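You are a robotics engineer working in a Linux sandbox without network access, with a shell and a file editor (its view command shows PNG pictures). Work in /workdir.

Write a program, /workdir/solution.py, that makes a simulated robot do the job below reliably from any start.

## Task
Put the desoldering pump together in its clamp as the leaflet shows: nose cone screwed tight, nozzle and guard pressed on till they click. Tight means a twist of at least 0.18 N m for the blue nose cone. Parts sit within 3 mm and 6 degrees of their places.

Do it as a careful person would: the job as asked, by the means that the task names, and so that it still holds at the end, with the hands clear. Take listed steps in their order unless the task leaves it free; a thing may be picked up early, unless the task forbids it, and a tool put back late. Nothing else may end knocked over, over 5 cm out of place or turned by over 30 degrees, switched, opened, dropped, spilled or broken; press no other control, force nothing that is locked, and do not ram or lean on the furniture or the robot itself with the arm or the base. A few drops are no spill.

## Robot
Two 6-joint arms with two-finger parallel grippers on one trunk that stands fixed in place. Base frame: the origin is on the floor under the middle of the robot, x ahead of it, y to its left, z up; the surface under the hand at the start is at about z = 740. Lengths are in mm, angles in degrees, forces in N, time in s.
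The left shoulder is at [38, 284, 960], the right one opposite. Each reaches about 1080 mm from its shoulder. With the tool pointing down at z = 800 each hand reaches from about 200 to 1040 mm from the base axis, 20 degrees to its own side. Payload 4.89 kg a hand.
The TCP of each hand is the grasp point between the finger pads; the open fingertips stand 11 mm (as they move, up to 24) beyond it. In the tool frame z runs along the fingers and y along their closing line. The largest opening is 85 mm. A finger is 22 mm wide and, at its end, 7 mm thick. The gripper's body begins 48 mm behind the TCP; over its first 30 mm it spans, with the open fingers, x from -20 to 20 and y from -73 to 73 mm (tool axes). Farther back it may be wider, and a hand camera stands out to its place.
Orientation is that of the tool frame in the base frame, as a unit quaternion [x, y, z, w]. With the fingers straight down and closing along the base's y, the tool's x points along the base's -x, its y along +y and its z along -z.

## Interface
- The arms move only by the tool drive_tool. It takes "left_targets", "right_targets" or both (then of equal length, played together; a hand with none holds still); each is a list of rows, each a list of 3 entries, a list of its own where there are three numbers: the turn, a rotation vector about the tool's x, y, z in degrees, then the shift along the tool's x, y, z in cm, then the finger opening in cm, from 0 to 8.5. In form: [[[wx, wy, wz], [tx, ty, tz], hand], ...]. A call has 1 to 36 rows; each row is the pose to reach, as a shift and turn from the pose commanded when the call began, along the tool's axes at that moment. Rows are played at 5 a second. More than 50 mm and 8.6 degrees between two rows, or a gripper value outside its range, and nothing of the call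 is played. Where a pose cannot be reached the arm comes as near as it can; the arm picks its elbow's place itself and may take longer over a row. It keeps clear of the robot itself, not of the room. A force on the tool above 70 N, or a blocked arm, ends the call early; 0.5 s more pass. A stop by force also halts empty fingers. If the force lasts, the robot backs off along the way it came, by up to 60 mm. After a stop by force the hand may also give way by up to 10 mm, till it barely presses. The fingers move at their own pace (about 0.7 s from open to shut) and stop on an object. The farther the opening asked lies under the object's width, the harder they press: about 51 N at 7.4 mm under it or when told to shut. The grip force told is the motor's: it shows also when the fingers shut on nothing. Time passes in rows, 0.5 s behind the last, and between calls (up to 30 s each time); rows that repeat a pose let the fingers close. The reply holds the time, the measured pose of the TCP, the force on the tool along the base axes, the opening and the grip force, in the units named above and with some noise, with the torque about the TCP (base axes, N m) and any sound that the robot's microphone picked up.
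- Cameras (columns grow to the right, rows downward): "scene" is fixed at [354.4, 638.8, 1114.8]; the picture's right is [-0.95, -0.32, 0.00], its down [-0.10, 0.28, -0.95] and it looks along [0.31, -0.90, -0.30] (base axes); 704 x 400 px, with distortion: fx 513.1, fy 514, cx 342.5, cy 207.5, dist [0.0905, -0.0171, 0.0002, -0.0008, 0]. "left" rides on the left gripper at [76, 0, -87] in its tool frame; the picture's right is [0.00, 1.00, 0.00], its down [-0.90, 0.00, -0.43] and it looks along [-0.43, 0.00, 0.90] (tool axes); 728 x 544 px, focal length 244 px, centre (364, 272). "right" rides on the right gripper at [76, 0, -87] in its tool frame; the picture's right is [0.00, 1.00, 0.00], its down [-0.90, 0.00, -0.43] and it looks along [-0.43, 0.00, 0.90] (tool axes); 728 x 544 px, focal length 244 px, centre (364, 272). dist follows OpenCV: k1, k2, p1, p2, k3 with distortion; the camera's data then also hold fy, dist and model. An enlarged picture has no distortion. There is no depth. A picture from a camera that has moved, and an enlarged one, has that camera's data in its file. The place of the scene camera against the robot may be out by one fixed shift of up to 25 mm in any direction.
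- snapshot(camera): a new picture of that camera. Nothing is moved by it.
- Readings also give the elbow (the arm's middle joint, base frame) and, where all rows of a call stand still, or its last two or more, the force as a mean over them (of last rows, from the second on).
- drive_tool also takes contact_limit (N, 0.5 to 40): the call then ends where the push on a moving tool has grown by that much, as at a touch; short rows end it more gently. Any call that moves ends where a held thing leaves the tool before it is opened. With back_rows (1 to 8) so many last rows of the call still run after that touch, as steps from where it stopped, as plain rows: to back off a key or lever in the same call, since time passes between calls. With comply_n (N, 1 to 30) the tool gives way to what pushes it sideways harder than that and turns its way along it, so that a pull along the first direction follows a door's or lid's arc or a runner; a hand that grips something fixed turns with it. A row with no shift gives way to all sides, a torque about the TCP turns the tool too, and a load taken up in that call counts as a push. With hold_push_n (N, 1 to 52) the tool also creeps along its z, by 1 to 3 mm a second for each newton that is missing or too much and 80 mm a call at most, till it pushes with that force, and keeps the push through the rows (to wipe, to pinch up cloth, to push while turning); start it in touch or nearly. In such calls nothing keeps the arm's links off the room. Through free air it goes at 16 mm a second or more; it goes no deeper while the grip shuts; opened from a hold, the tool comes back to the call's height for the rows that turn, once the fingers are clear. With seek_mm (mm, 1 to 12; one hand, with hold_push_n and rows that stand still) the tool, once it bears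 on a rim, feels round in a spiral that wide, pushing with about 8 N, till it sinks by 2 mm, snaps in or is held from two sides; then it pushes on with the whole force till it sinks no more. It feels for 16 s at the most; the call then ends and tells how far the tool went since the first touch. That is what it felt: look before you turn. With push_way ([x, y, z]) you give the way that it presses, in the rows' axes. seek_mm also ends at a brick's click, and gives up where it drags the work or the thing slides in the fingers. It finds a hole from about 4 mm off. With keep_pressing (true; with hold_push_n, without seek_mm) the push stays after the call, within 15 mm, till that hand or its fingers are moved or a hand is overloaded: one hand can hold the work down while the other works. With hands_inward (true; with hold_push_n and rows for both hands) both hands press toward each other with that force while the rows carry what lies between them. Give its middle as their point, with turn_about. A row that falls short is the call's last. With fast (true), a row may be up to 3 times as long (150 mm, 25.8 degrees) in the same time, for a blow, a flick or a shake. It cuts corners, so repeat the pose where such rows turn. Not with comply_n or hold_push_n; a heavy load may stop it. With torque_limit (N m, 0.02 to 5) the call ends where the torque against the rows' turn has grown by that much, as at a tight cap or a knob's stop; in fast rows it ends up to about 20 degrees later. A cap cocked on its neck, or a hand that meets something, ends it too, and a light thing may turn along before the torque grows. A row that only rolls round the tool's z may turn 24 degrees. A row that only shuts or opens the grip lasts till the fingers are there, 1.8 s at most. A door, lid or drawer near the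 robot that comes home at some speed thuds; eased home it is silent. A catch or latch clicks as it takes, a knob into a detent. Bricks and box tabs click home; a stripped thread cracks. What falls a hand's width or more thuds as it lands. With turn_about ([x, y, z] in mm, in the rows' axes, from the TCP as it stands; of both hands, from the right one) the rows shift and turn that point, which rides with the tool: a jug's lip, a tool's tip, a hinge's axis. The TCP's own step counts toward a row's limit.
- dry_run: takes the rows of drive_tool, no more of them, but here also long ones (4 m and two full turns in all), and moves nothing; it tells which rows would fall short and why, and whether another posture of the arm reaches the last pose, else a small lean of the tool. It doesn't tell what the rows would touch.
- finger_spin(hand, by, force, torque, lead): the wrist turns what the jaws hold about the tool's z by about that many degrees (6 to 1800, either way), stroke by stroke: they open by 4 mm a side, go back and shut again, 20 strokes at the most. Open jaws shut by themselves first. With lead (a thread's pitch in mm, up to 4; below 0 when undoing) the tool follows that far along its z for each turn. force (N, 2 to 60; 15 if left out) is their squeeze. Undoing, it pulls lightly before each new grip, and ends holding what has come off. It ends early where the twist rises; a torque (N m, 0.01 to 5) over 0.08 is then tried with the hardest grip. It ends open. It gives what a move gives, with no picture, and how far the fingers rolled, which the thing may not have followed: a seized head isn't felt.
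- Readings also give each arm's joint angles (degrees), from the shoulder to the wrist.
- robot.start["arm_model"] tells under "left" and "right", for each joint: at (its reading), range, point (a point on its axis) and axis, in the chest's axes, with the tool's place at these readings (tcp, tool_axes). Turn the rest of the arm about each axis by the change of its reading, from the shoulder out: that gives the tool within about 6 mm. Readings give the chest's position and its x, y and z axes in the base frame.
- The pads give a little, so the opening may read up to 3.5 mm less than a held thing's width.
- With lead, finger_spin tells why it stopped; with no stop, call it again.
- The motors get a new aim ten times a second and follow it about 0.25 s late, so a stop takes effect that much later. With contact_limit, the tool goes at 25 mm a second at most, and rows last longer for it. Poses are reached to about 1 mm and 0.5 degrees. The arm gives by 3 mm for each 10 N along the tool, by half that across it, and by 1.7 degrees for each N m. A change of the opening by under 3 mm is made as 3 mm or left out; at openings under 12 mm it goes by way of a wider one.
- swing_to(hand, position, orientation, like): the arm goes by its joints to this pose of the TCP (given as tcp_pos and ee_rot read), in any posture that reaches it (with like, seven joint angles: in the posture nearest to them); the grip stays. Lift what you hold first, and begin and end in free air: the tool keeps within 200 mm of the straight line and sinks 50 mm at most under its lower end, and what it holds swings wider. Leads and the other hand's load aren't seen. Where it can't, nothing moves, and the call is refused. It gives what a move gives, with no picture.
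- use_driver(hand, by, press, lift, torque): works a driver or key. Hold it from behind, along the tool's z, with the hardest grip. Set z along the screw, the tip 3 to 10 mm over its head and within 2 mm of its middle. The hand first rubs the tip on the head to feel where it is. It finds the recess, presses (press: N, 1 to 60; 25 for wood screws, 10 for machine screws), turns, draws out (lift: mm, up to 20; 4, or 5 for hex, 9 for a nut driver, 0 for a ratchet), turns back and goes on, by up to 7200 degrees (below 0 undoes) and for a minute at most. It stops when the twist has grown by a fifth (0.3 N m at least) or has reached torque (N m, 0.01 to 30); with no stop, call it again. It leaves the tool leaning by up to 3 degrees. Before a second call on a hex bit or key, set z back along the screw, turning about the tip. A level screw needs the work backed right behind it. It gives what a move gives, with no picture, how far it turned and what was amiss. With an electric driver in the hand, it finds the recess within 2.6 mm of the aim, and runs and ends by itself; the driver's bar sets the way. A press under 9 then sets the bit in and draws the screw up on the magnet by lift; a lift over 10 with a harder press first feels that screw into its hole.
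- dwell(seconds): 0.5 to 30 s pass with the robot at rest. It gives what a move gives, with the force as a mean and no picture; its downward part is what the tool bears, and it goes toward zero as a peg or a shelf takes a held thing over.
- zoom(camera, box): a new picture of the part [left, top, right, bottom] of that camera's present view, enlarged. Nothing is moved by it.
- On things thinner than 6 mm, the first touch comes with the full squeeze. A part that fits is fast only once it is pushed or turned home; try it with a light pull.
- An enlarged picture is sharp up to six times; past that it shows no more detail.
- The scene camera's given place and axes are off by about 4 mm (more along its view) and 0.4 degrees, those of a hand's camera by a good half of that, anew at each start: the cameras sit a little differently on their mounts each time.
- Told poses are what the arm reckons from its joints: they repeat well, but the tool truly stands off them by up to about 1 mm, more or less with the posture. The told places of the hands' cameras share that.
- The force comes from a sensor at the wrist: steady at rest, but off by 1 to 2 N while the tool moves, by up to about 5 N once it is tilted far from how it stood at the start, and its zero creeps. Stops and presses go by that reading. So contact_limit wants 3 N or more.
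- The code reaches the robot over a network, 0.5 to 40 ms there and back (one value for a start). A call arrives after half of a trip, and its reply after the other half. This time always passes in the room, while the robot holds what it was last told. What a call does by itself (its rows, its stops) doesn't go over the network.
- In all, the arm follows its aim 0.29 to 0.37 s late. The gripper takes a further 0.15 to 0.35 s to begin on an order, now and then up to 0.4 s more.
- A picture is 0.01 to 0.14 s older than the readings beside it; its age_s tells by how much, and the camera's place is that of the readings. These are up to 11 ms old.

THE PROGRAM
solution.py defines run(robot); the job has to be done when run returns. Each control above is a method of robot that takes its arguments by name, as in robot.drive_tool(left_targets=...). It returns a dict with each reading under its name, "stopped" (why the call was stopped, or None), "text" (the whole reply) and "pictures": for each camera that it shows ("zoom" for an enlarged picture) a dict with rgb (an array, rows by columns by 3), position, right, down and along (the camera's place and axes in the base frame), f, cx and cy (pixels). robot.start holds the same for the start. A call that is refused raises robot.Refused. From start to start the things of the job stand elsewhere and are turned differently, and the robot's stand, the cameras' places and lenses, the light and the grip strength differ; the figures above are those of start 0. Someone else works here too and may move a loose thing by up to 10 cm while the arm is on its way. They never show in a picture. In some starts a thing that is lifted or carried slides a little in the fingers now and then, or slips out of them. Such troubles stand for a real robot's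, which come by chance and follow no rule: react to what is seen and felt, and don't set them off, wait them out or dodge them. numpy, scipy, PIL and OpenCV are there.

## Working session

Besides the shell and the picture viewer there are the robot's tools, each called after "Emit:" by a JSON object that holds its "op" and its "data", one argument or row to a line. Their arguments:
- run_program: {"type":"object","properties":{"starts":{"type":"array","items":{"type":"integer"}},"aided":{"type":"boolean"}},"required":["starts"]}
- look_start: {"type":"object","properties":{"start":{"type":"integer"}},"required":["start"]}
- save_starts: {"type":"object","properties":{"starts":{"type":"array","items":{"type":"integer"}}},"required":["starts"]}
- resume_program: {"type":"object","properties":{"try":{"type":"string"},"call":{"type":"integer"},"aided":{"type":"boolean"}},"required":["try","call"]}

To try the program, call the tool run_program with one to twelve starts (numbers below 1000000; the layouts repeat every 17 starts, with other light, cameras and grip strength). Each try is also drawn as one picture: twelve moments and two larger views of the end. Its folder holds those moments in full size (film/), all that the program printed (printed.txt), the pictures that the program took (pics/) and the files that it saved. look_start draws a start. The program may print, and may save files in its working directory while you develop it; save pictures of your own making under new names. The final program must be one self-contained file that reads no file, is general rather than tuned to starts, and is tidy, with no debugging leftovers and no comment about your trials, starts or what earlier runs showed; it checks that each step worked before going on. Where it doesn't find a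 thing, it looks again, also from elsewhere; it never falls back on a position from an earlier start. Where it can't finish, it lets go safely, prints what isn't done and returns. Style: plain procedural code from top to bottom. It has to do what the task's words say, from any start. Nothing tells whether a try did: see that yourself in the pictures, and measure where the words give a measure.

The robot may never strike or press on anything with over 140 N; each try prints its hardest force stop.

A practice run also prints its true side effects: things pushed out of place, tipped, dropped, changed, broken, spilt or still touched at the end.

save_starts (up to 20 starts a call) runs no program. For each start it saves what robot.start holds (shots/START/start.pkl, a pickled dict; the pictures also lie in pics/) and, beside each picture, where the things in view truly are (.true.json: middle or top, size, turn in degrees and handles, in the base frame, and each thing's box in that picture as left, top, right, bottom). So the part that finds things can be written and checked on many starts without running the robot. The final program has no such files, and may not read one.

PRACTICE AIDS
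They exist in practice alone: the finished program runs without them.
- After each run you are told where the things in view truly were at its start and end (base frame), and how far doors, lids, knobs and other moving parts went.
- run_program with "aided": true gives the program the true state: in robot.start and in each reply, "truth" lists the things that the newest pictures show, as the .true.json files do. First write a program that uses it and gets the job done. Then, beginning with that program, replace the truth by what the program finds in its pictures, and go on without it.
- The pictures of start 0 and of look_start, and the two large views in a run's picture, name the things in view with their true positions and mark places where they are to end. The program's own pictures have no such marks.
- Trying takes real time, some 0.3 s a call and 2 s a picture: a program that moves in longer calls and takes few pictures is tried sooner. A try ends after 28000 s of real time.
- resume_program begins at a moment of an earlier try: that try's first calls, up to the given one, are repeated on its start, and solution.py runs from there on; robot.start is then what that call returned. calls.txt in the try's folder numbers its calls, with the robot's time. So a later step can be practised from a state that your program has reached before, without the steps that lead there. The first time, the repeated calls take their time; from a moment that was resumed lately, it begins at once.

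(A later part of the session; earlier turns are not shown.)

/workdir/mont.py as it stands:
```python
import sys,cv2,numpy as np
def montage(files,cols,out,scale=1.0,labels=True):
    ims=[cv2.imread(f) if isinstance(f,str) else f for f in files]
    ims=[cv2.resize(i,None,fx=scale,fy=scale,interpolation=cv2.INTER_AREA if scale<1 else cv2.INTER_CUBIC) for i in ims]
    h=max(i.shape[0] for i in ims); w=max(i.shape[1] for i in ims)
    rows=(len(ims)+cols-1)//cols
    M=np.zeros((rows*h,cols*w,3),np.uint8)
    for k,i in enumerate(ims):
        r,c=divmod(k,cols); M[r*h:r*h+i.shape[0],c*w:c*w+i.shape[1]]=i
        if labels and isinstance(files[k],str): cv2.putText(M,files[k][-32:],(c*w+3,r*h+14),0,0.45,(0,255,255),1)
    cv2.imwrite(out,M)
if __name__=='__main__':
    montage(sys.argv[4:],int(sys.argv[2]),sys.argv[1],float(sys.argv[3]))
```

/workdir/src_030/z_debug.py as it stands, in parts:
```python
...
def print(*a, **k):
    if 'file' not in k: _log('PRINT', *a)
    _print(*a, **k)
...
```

View /workdir/runs/033_start307/film.png

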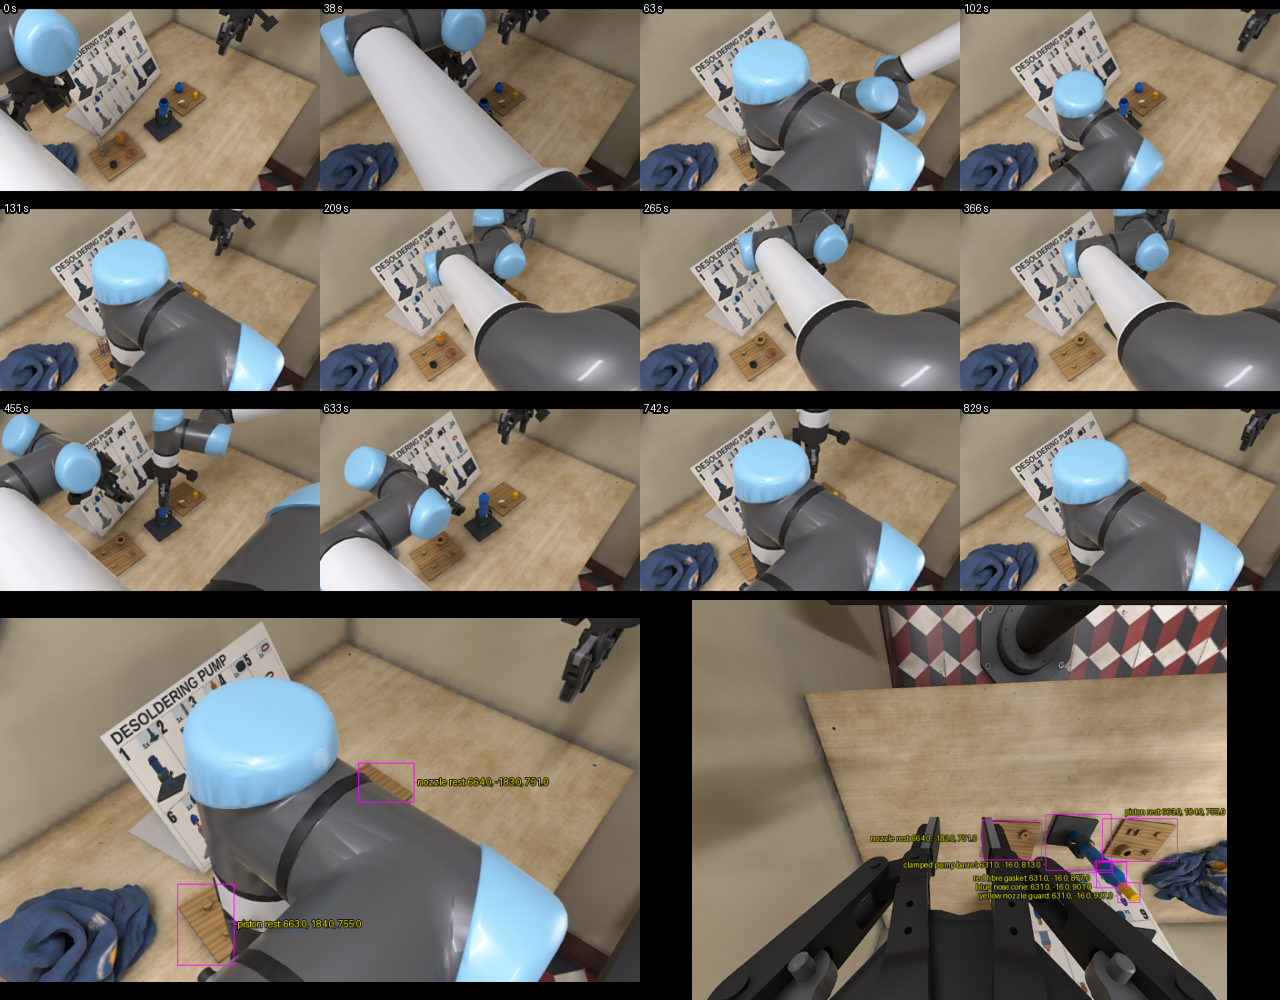

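```bash
cd /workdir && cat src/f_steps.py
```

```text
# ---------------------------------------------------------------- work at the barrel

def watch(world, hand, focus, part):
    """Pictures of the barrel's top, and of a part there, from the working hand and from the other one.

    Both views are shifted to agree on the barrel, so that the part is measured against it finely.
    """
    things, other = stack(world), OTHER[hand]
    points = np.vstack([skin(thing) for thing in things])
    marks = [points[points[:, 2] > points[:, 2].max() - 20], skin(part)]
    position, rotation = hand_pose(world, hand)
    if not world["held"][hand] and (angle(rotation[:, 2], -UP) > 13 or np.linalg.norm(position - focus) > 130):
        park(world, other)
        world["opening"][hand] = HALF_OPEN
        travel(world, hand, viewpoint(world, hand, focus, marks, (), 0, 210, None))
    pose = viewpoint(world, other, focus, marks, (), 38, 290, camera_place(hand_pose(world, hand)))
    if np.linalg.norm(pose[0] - hand_pose(world, other)[0]) > 30:
        world["opening"][other] = WIDE_OPEN
        travel(world, other, pose)
    views = [look(world, each, focus, 130 if part[0] == "spring" else 95) for each in (hand, other)]
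    guesses = things, slide(views, things, [part], (10, 10, 0))[1]
    share, views, rim = max((agree_on(views, guess, [part]) for guess in guesses), key=lambda entry: entry[0])
    if share < 0.3:
        raise Setback("the barrel is not where it was")
    world["rim"] = rim
    return views


def measure_held(world, hand, views):
    """Note how a part sits in the fingers: about as expected, unless the views speak clearly for a slip."""
    pose, things, tilt = hand_pose(world, hand), stack(world), (0.3, 5, 0.3)
    name, at, axis = from_tool(pose, world["held"][hand])
    grip = at + axis * np.mean(PARTS[name]["zone"])
    swings = [turn(pose[1][:, 1], slip) for slip in (0, -5, 5, -12, 12, -22, 22, -35, 35)]
    guesses = [(name, grip + swing @ (at - grip), swing @ axis) for swing in swings]
    slipped, slipped_share = best_fit(views, guesses, things, (9, 1, 9), tilt, pose[1])
    kept, kept_share = best_fit(views, guesses[:1], things, 0.9, tilt, pose[1])
    if max(kept_share, slipped_share) < 0.33:
        raise Setback(f"the {name} is not to be made out in the fingers")
    world["held"][hand] = into_tool(pose, slipped if slipped_share > kept_share + 0.05 else kept)


def held_part(world, hand):
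    return from_tool(hand_pose(world, hand), world["held"][hand])


def held_height(world, hand):
    return held_part(world, hand)[1][2] - RIM


def seat_centre(world, name):
    return next(top_of(base) for base in stack(world) if base[0] == PARTS[name]["base"])[:2]


def over_seat(world, hand, height):
    """The nearest pose that stands the held part upright over its seat, at a height over the rim."""
    position, rotation = hand_pose(world, hand)
    name, at, axis = held_part(world, hand)
    righting = turn(np.cross(axis, UP), angle(axis, UP))
    return np.r_[seat_centre(world, name), RIM + height] + righting @ (position - at), righting @ rotation


def check_nozzle(world, hand, views):
    """Make sure that the nozzle is still in its seat before the guard hides it."""
    *below, nozzle = stack(world)
    found, share = best_fit(views, [nozzle], below + [held_part(world, hand)], 1, 10)
    if share < 0.25 or np.linalg.norm(top_of(found) - top_of(nozzle)) > 3:
        world["home"].remove("nozzle")
        raise Setback("the nozzle has come loose")


def bring_over(world, hand, name):
    """Hold the part upright just over its seat, as measured from both hands."""
    part = PARTS[name]
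    for hover in (18, 11, 11, 11):
        hold, height = hold_of(world["held"][hand]), part["entry"] + hover
        turns = barrel_turns(world, hand, hold, part["aim"], height)
        if not turns:
            lay_down(world, hand)
            raise Setback(f"the {name} sat badly in the fingers")
        if hover == 18 or not all(reachable(hand, over_seat(world, hand, end)) for end in (height, part["aim"])):
            park(world, OTHER[hand])
            travel(world, hand, placed(turn(UP, min(turns, key=turns.get)), world["rim"] + UP * height, hold))
        else:
            move(world, hand, over_seat(world, hand, height), 5)
        check_grip(world, hand, name)
        expected = held_part(world, hand)
        views = watch(world, hand, expected[1] + UP * (20 if name == "spring" else 0), expected)
        measure_held(world, hand, views)
        if name == "guard":
            check_nozzle(world, hand, views)
        _, at, axis = held_part(world, hand)
        if np.linalg.norm(at[:2] - seat_centre(world, name)) < 4 and angle(axis, UP) < 4:
            return
    raise Setback(f"the {name} does not keep still in the fingers")


def push(world, hand, force, aside=0.0, sway=0.0):
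    """Push straight down with a force, if asked while moving aside and circling there. Gives how far the hand sank."""
    pose, before = shifted(world["aim"][hand], aside), hand_pose(world, hand)[0][2]
    circling = [shifted(pose, sway * level(way)) for way in range(0, 360, 45) if sway]
    drive(world, hand, [pose] * 6 + circling + [pose] * 3, hold_push_n=force, push_way=(pose[1].T @ -UP).tolist())
    return before - hand_pose(world, hand)[0][2]


def note_mounted(world, name, height=-np.inf):
    """Note a part as upright on the barrel, in its seat or at a height above that."""
    world["mounted"][name] = name, UP * max(height, PARTS[name]["seat"]), UP


def set_on(world, hand, name):
    """Lower the held part into its place, push it in if it is a push fit, and let go."""
    part = PARTS[name]
    bring_over(world, hand, name)
    move(world, hand, over_seat(world, hand, part["entry"] + 4), 3)
    world["clicked"] = False
    for height, step in ((max(part["aim"], part["entry"] - 8), 1.2), (part["aim"], 2.5)):
        if held_height(world, hand) > height + 1:
            if not move(world, hand, over_seat(world, hand, height), step, contact_limit=4):
                break
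    check_grip(world, hand, name)
    if held_height(world, hand) > part["caught"]:
        raise Setback(f"the {name} did not go in")
    view = look(world, OTHER[hand], world["rim"], 95)
    if slide([view], stack(world), [held_part(world, hand)], 3)[0] < 0.3:
        raise Setback("the barrel has moved")
    for force in part["pushes"]:
        if not world["clicked"] and held_height(world, hand) > part["seat"] + (0.5 if name == "piston" else -2):
            push(world, hand, force)
    note_mounted(world, name, held_height(world, hand) if name != "spring" else part["seat"])
    let_go(world, hand, 7)


def look_at_seat(world, hand, name):
    """Measure and note how a part sits on the barrel: upright, unless the views speak clearly against that."""
    part, mounted = PARTS[name], world["mounted"]
    _, offset, axis = noted = mounted.pop(name)
    expected = name, world["rim"] + offset, axis
    try:
        views = watch(world, hand, world["rim"] + UP * np.clip(middle(expected)[2] - RIM, 0, 48), expected)
    except Setback:
        mounted[name] = noted
        raise
    lowest = part["aim"] - 4 if name == "spring" else part["seat"]
    guesses = [(name, world["rim"] + UP * height, UP) for height in np.arange(lowest, part["caught"] + 3, 4)]
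    found, share = best_fit(views, guesses, stack(world), (1, 1, 2), 4)
    if name == "spring" and share < 0.45:
        found, share = (name, world["rim"] + UP * part["seat"], UP), float(ripple(views[0], world["rim"]) > 2.8)
    if share < 0.6:
        axes = [UP] + [turn(level(way), tilt) @ UP for way in range(0, 360, 45) for tilt in (18, 38)]
        guesses = [(name, world["rim"] + UP * part[height], axis) for axis in axes for height in ("caught", "entry")]
        askew, askew_share = best_fit(views, guesses, stack(world), 8, 12)
        if askew_share > max(share + 0.12, 0.45):
            found, share = askew, askew_share
    if share < 0.35:
        raise Setback(f"the {name} is not on the barrel")
    mounted[name] = name, found[1] - world["rim"], found[2]
    return found


def from_above(world, holds_by_pitch, low, high, span):
    """The hand, hold and turns with which work from above can be done most upright over a span of turning."""
    for hold in holds_by_pitch:
        for hand in sorted(SIDE, key=lambda hand: np.linalg.norm(hand_pose(world, hand)[0] - world["rim"])):
            turns = barrel_turns(world, hand, hold, low, high)
            if len(turns) > span / 6:
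                return hand, hold, turns
    raise Setback("the barrel is out of reach")


def press(world, part):
    """Press a part home with the fingertips, harder and harder, keeping its top over its seat. Gives the hand."""
    name, length = part[0], SHAPES[part[0]]["high"]
    opening, edge = {"piston": (0.0, 3), "seal": (13.0, 9), "nozzle": (0.0, 2), "guard": (0.0, 7)}[name]
    tips = [(-pointing(0, pitch) @ [edge * (pitch > 0), 0, tip_depth(opening)], pointing(0, pitch)) for pitch in LEANS]
    top, home = top_of(part), RIM + PARTS[name]["seat"] + length
    hand, hold, turns = from_above(world, tips, home - RIM, top[2] - RIM + 25, 12)
    pose = placed(turn(UP, min(turns, key=turns.get)), top, hold)
    world["opening"][hand] = opening
    travel(world, hand, shifted(pose, UP * 25))
    if not move(world, hand, shifted(pose, UP * 5), 3, contact_limit=5):
        raise Setback(f"the fingers met something above the {name}")
    if move(world, hand, shifted(pose, UP * (home - top[2] - 6)), 1.2, contact_limit=4):
        raise Setback(f"the fingers did not meet the {name}")
    outward = unit((top - shoulder(hand)) * [1, 1, 0])
    for force in range(PRESS_STEP, 6 * PRESS_STEP, PRESS_STEP):
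        righting = np.r_[seat_centre(world, name) - top[:2], 0] * (name in CLICKING and force == 2 * PRESS_STEP)
        sway = (force - 12) / 25 * (name in CLICKING and force > 2 * PRESS_STEP)
        sunk = push(world, hand, force, righting - outward * OUTWARD_GIVE * PRESS_STEP, sway)
        landed = sunk < 0.5 and hand_pose(world, hand)[0][2] - hold[0][2] < home + 2
        if world["clicked"] or (landed and name not in CLICKING):
            break
    move(world, hand, shifted(hand_pose(world, hand), UP * 40), 8)
    world["opening"][hand] = HALF_OPEN
    move(world, hand, within_reach(hand, shifted(pose, UP * 35), top), 8)
    return hand


def twist(world, hand, pivot, degrees, step, **options):
    """Turn a hand clockwise, seen from above, about a point that rides with it. Gives how far it turned."""
    (position, rotation), before = world["aim"][hand], hand_pose(world, hand)[1]
    shares = np.linspace(0, 1, int(abs(degrees) / step) + 2)[1:].tolist() + [1, 1]
    if "hold_push_n" in options:
        options["push_way"] = (rotation.T @ -UP).tolist()
    drive(world, hand, [(position, turn(UP, -degrees * share) @ rotation) for share in shares],
          turn_about=pivot.tolist(), **options)
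    return turn_between(before, hand_pose(world, hand)[1])


def screw(world, cone):
    """Run the nose cone down its thread stroke by stroke, then tighten it. Gives the hand and the torque reached.

    The clamp stands loose, so the last strokes are slow and press it firmly onto the table.
    """
    part, at = PARTS["nose cone"], cone[1].copy()
    grips = [(UP * (part["floor"] + 2 + PAD_HALF_WIDTH * np.sin(np.radians(pitch)))
              - pointing(0, pitch) @ [0, 0, tip_depth(part["width"])], pointing(0, pitch)) for pitch in LEANS]
    hand, hold, turns = from_above(world, grips, part["seat"], 35, 80)
    first = last = min(turns, key=turns.get)
    for _ in range(12):
        first, last = first + 6 * (first + 6 in turns), last - 6 * (last - 6 in turns)
    pivot = hold[1].T @ (UP * 15 - hold[0])
    park(world, OTHER[hand])
    world["opening"][hand] = part["width"] + 14
    travel(world, hand, placed(turn(UP, first), at + UP * 35, hold))
    for _ in range(25):
        if not move(world, hand, placed(turn(UP, first), at, hold), 3, contact_limit=6):
            raise Setback("the fingers met something on the way to the nose cone")
        idle, to_go = world["reply"][hand + "_torque"][2], (at[2] - RIM - part["seat"]) * 360 / THREAD_PITCH
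        set_fingers(world, hand, part["width"] - (4 if to_go > 190 else 8))
        check_grip(world, hand, "nose cone")
        if to_go > 190:
            stroke = twist(world, hand, pivot, min(first - last, to_go - 160), 8,
                           hold_push_n=6, comply_n=1, torque_limit=0.13)
        else:
            push(world, hand, CLAMP_PUSH)
            stroke = twist(world, hand, pivot, min(first - last, 64), 2, hold_push_n=CLAMP_PUSH, torque_limit=0.13)
        if world["reply"]["stopped"] or to_go < -400:
            break
        position, rotation = hand_pose(world, hand)
        at = np.r_[(at + position + rotation @ pivot)[:2] / 2, at[2] - THREAD_PITCH * stroke / 360]
        set_fingers(world, hand, part["width"] + 12)
        twist(world, hand, pivot, -stroke, 8)
    torque = 0.0
    if to_go - stroke > 450:  # It binds too early, so it is turned back to find its thread anew.
        twist(world, hand, pivot, -stroke - 20, 4, hold_push_n=4)
    else:
        set_fingers(world, hand, part["width"] - 8)
        push(world, hand, CLAMP_PUSH)
        for _ in range(8):
            if torque < TIGHTENING_TORQUE:
                twist(world, hand, pivot, 1.2, 2, hold_push_n=CLAMP_PUSH)
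                torque = max(torque, world["reply"][hand + "_torque"][2] - idle)
    let_go(world, hand, 7)
    return hand, torque


def drive_home(world, hand, name):
    """See how a part sits, and press or screw it as far as it needs. One that is askew or stuck is taken off again."""
    worked = name not in CLICKING + ("nose cone",)
    for efforts in range(4):
        if name in CLICKING and world["clicked"]:
            note_mounted(world, name)
            return
        part = look_at_seat(world, hand, name)
        off = part[1] - world["rim"] - UP * PARTS[name]["seat"]
        aside, tilt = np.linalg.norm(off[:2]), angle(part[2], UP)
        if worked and aside < 2.5 and tilt < 5 and off[2] < (0.6 if name in CLICKING else 2):
            return
        if aside > 4 or tilt > 12 or name in ("spring", "gasket") or (efforts == 2 and off[2] > 6):
            take_off(world, part)
            raise Setback(f"the {name} sat askew")
        if name == "nose cone":
            hand, torque = screw(world, part)
            worked = torque > LEAST_TORQUE
        else:
            hand, worked = press(world, part), True
        if worked:
            note_mounted(world, name)
    raise Setback(f"the {name} does not go home")


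def take_off(world, part):
    """Take a part off the barrel again. If that fails, it still counts as being there."""
    name = part[0]
    noted, world["parts"][name] = world["mounted"].pop(name), part
    try:
        pick_up(world, name)
    except Setback:
        world["mounted"][name] = noted
        world["parts"].pop(name, None)
        raise


# ---------------------------------------------------------------- the job

def fetch(world, name):
    """Find a part and take it so that it can be fitted, laying it elsewhere first if need be. Gives the hand."""
    for _ in range(3):
        for other in PARTS:
            if other not in world["mounted"] and other not in world["parts"]:
                if not find_part(world, other, other == name) and other == name:
                    raise Setback(f"the {name} is not to be found")
        grasp = pick_up(world, name)
        if grasp["to_fit"]:
            return grasp["hand"]
        lay_down(world, grasp["hand"])
        survey(world)
    raise Setback(f"the {name} does not come to lie well")


def fit_part(world, name):
    """Get a part onto the barrel and home, from wherever it now is."""
    survey(world)
    hand = next((hand for hand in SIDE if world["held"][hand]), None)
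    if hand and (world["setbacks in hand"] > 2 or world["held"][hand][0] != name):
        lay_down(world, hand)
        survey(world)
        hand = None
    if name not in world["mounted"]:
        hand = hand or fetch(world, name)
        set_on(world, hand, name)
    drive_home(world, hand or "left", name)
    world["home"].append(name)
    world["clicked"], world["misses"] = False, []


def build_up_to(world, name):
    """Fit the parts in the leaflet's order as far as the named one, any that has come loose included."""
    while name not in world["home"]:
        fit_part(world, next(part for part in PARTS if part not in world["home"]))


def prepare(world, hand):
    survey(world)
    calibrate(world, hand)


def stand_clear(world):
    """After a setback: lift what is held off the barrel, note what the fingers lost, and let go of what is fixed."""
    for hand in SIDE:
        held = world["held"][hand]
        over_barrel = held and np.linalg.norm(held_part(world, hand)[1][:2] - world["rim"][:2]) < 40
        if held and gripping(world, hand):
            world["setbacks in hand"] += 1
            rise = PARTS[held[0]]["entry"] + 20 - held_height(world, hand)
            if over_barrel and rise > 0:
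                move(world, hand, shifted(hand_pose(world, hand), UP * rise), 8)
        elif held or gripping(world, hand):
            if over_barrel:
                note_mounted(world, held[0])
            let_go(world, hand, 5)


def persist(world, step, subject):
    """Carry a step out, taking it up again after each setback. Tells whether it came to its end."""
    for _ in range(ATTEMPTS):
        try:
            step(world, subject)
            return True
        except (Setback, world["robot"].Refused) as trouble:
            print(f"{subject}: {trouble}")
            stand_clear(world)
    return False


def run(robot):
    world = {"robot": robot, "reply": robot.start, "white": {}, "fix": dict.fromkeys(SIDE, np.zeros(6)),
             "opening": dict.fromkeys(SIDE, WIDE_OPEN), "held": dict.fromkeys(SIDE), "clicked": False,
             "rim": np.array([680.0, 0.0, RIM]), "ground": np.full(MAP_SIZE, CLUTTER_TOP, np.float32),
             "boards": [], "parts": {}, "mounted": {}, "home": [], "misses": [], "setbacks in hand": 0}
    world["aim"] = {hand: hand_pose(world, hand) for hand in SIDE}
    for step, subject in [(prepare, hand) for hand in SIDE] + [(build_up_to, name) for name in PARTS]:
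        if not persist(world, step, subject):
            break
    for hand in SIDE:
        if world["held"][hand]:
            persist(world, lay_down, hand)
    for hand in sorted(SIDE, key=lambda hand: -np.linalg.norm(hand_pose(world, hand)[0] - world["rim"])):
        persist(world, park, hand)
    missing = [name for name in PARTS if name not in world["home"]]
    print("Not fitted: " + ", ".join(missing) if missing else "The pump is together.")
```

```bash
cd /workdir && f=""; g=""; for s in $(seq 300 311); do d=runs/033_start$s/pics; f="$f $(ls $d/*zoom.png | tail -2 | head -1)"; g="$g $(ls $d/*zoom.png | tail -1)"; done; python3 mont.py v/m.png 4 0.45 $f; python3 mont.py v/m2.png 4 0.45 $g; head -c 1500 runs/033_start307/calls.txt; echo; tail -n 30 runs/033_start307/calls.txt | cut -c1-260; ls runs/033_start307/film
```

```text
1 2.5 s drive_tool
2 5.0 s drive_tool
3 5.0 s zoom
4 5.1 s zoom
5 9.7 s drive_tool
6 12.0 s drive_tool
7 12.0 s zoom
8 15.5 s drive_tool
9 15.5 s zoom
10 19.1 s drive_tool
11 19.1 s zoom
12 21.0 s drive_tool
13 21.0 s zoom
14 24.5 s drive_tool
15 24.5 s zoom
16 27.9 s drive_tool
17 27.9 s zoom
18 31.2 s drive_tool
19 31.3 s zoom
20 34.7 s drive_tool
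21 37.8 s drive_tool
22 37.8 s zoom
23 37.8 s zoom
24 42.0 s drive_tool
25 44.0 s drive_tool
26 44.0 s zoom
27 47.6 s drive_tool
28 47.6 s zoom
29 51.1 s drive_tool
30 51.1 s zoom
31 53.0 s drive_tool
32 53.0 s zoom
33 56.6 s drive_tool
34 56.6 s zoom
35 59.9 s drive_tool
36 59.9 s zoom
37 63.3 s drive_tool
38 63.3 s zoom
39 66.7 s drive_tool
40 69.8 s drive_tool
41 69.8 s zoom
42 69.8 s zoom
43 73.9 s drive_tool
44 76.2 s drive_tool
45 76.2 s zoom
46 81.6 s drive_tool
47 81.6 s zoom
48 88.3 s drive_tool
49 88.3 s zoom
50 94.2 s drive_tool
51 94.2 s zoom
52 101.8 s drive_tool
53 101.8 s zoom
54 107.2 s drive_tool
55 107.2 s zoom
56 116.4 s drive_tool
57 116.4 s zoom
58 123.2 s drive_tool
59 123.2 s zoom
60 128.4 s drive_tool
61 131.4 s drive_tool
62 131.4 s zoom
63 137.4 s drive_tool
64 137.4 s zoom
65 146.0 s drive_tool
66 146.0 s zoom
67 152.3 s drive_tool
68 152.4 s zoom
69 159.7 s drive_tool
70 159.7 s zoom
71 165.6 s drive_tool
72 165.6 s zoom
73 172.4 s drive_tool
74 176.8 s drive_tool
75 176.8 s zoom
76 179.6 s drive_tool
77 182.8 s drive_tool
78 184.5 s drive_tool
79 186.3 s drive_tool
80 188.2 s drive_tool
81 192.4 s driv
329 759.0 s drive_tool
330 763.0 s drive_tool
331 765.0 s drive_tool
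332 766.5 s drive_tool
333 769.6 s drive_tool
334 773.3 s drive_tool
335 773.3 s zoom
336 773.3 s zoom
337 779.3 s drive_tool
338 782.8 s drive_tool
339 782.8 s zoom
340 785.8 s drive_tool
341 789.0 s drive_tool
342 790.9 s drive_tool
343 792.7 s drive_tool
344 794.5 s drive_tool
345 798.6 s drive_tool
346 803.3 s drive_tool
347 803.4 s zoom
348 803.4 s zoom
349 806.5 s drive_tool
350 809.4 s drive_tool
351 811.4 s drive_tool
352 811.4 s zoom
353 813.9 s drive_tool
354 816.3 s drive_tool
355 818.4 s drive_tool
356 820.5 s drive_tool
357 825.0 s drive_tool
358 829.1 s drive_tool
00_0s.png
01_38s.png
02_63s.png
03_102s.png
04_131s.png
05_209s.png
06_265s.png
07_366s.png
08_455s.png
09_633s.png
10_742s.png
11_829s.png
```

View /workdir/v/m.png

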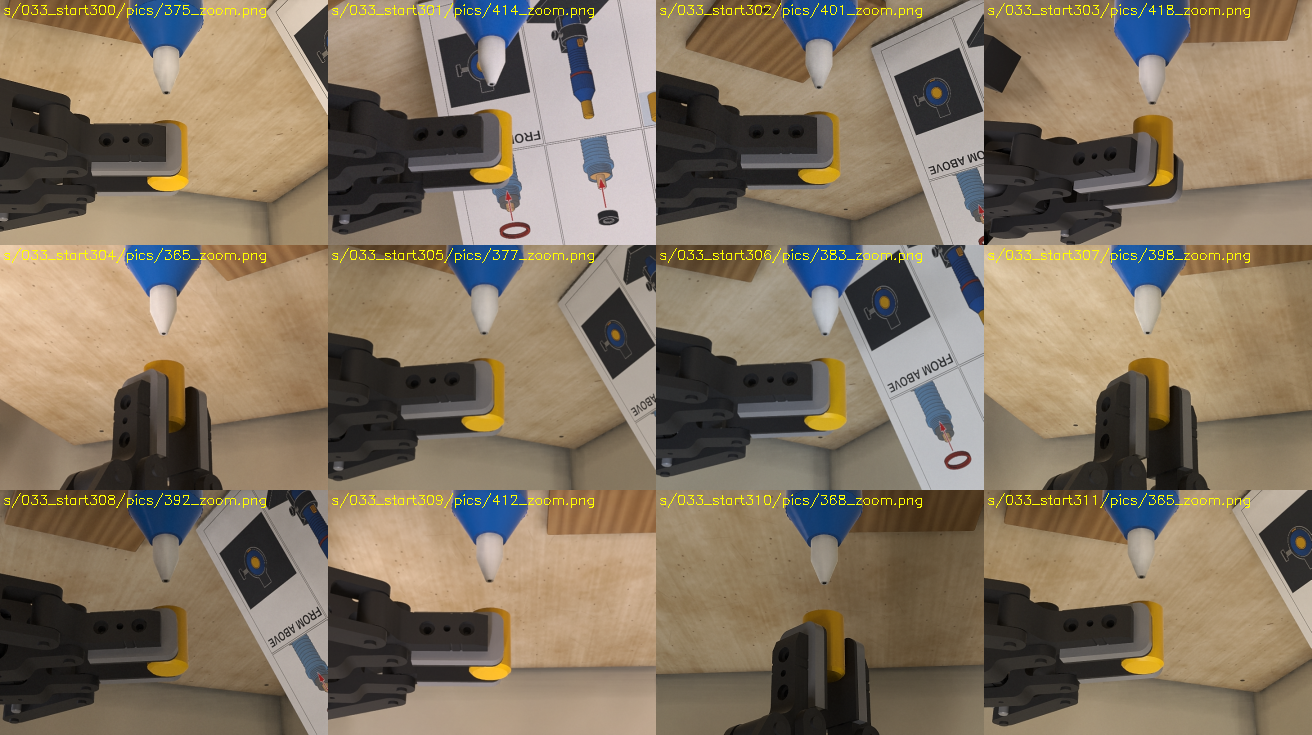

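```bash
cd /workdir && cmp solution.py runs/033_start311/solution.py && echo same; grep -n -i "print(\|trial\|start [0-9]\|earlier run\|debug\|TODO" solution.py; python3 - <<'E'
import ast,re
src=open('/workdir/solution.py').read(); t=ast.parse(src)
names=[n.name for n in t.body if isinstance(n,(ast.FunctionDef,ast.ClassDef))]
for n in t.body:
    if isinstance(n,ast.Assign):
        names+=[x.id for tg in n.targets for x in ast.walk(tg) if isinstance(x,ast.Name)]
print("unused:",[n for n in names if len(re.findall(r'\b'+n+r'\b',src))<2])
E
cat runs/033_start3*/printed.txt | sort | uniq -c
```

```text
same
682:        for trial in yaw + np.linspace(-span, span, 49):
683:            within, without = [sample(smooth, shifts + (border + side * inward) @ turn(UP, trial)[:2, :2].T)
686:            tries.append((scores.max(), shifts[scores.argmax(), 0] + MAP_CORNER, trial))
1782:            print(f"{subject}: {trouble}")
1802:    print("Not fitted: " + ", ".join(missing) if missing else "The pump is together.")
unused: ['run']
     12 The pump is together.
      1 gasket: the left hand was stopped on its way: stopped in row 7 (left hand): the held thing left the tool; the commanded pose is now the measured one
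      1 guard: the guard sat badly in the fingers
      1 guard: the right hand fell short of its goal
      2 left: the barrel is not where it was
      1 nose cone: the nose cone is not where it was
      1 nozzle: the fingers did not get hold of the nozzle
      1 seal: the fingers did not get hold of the seal
```

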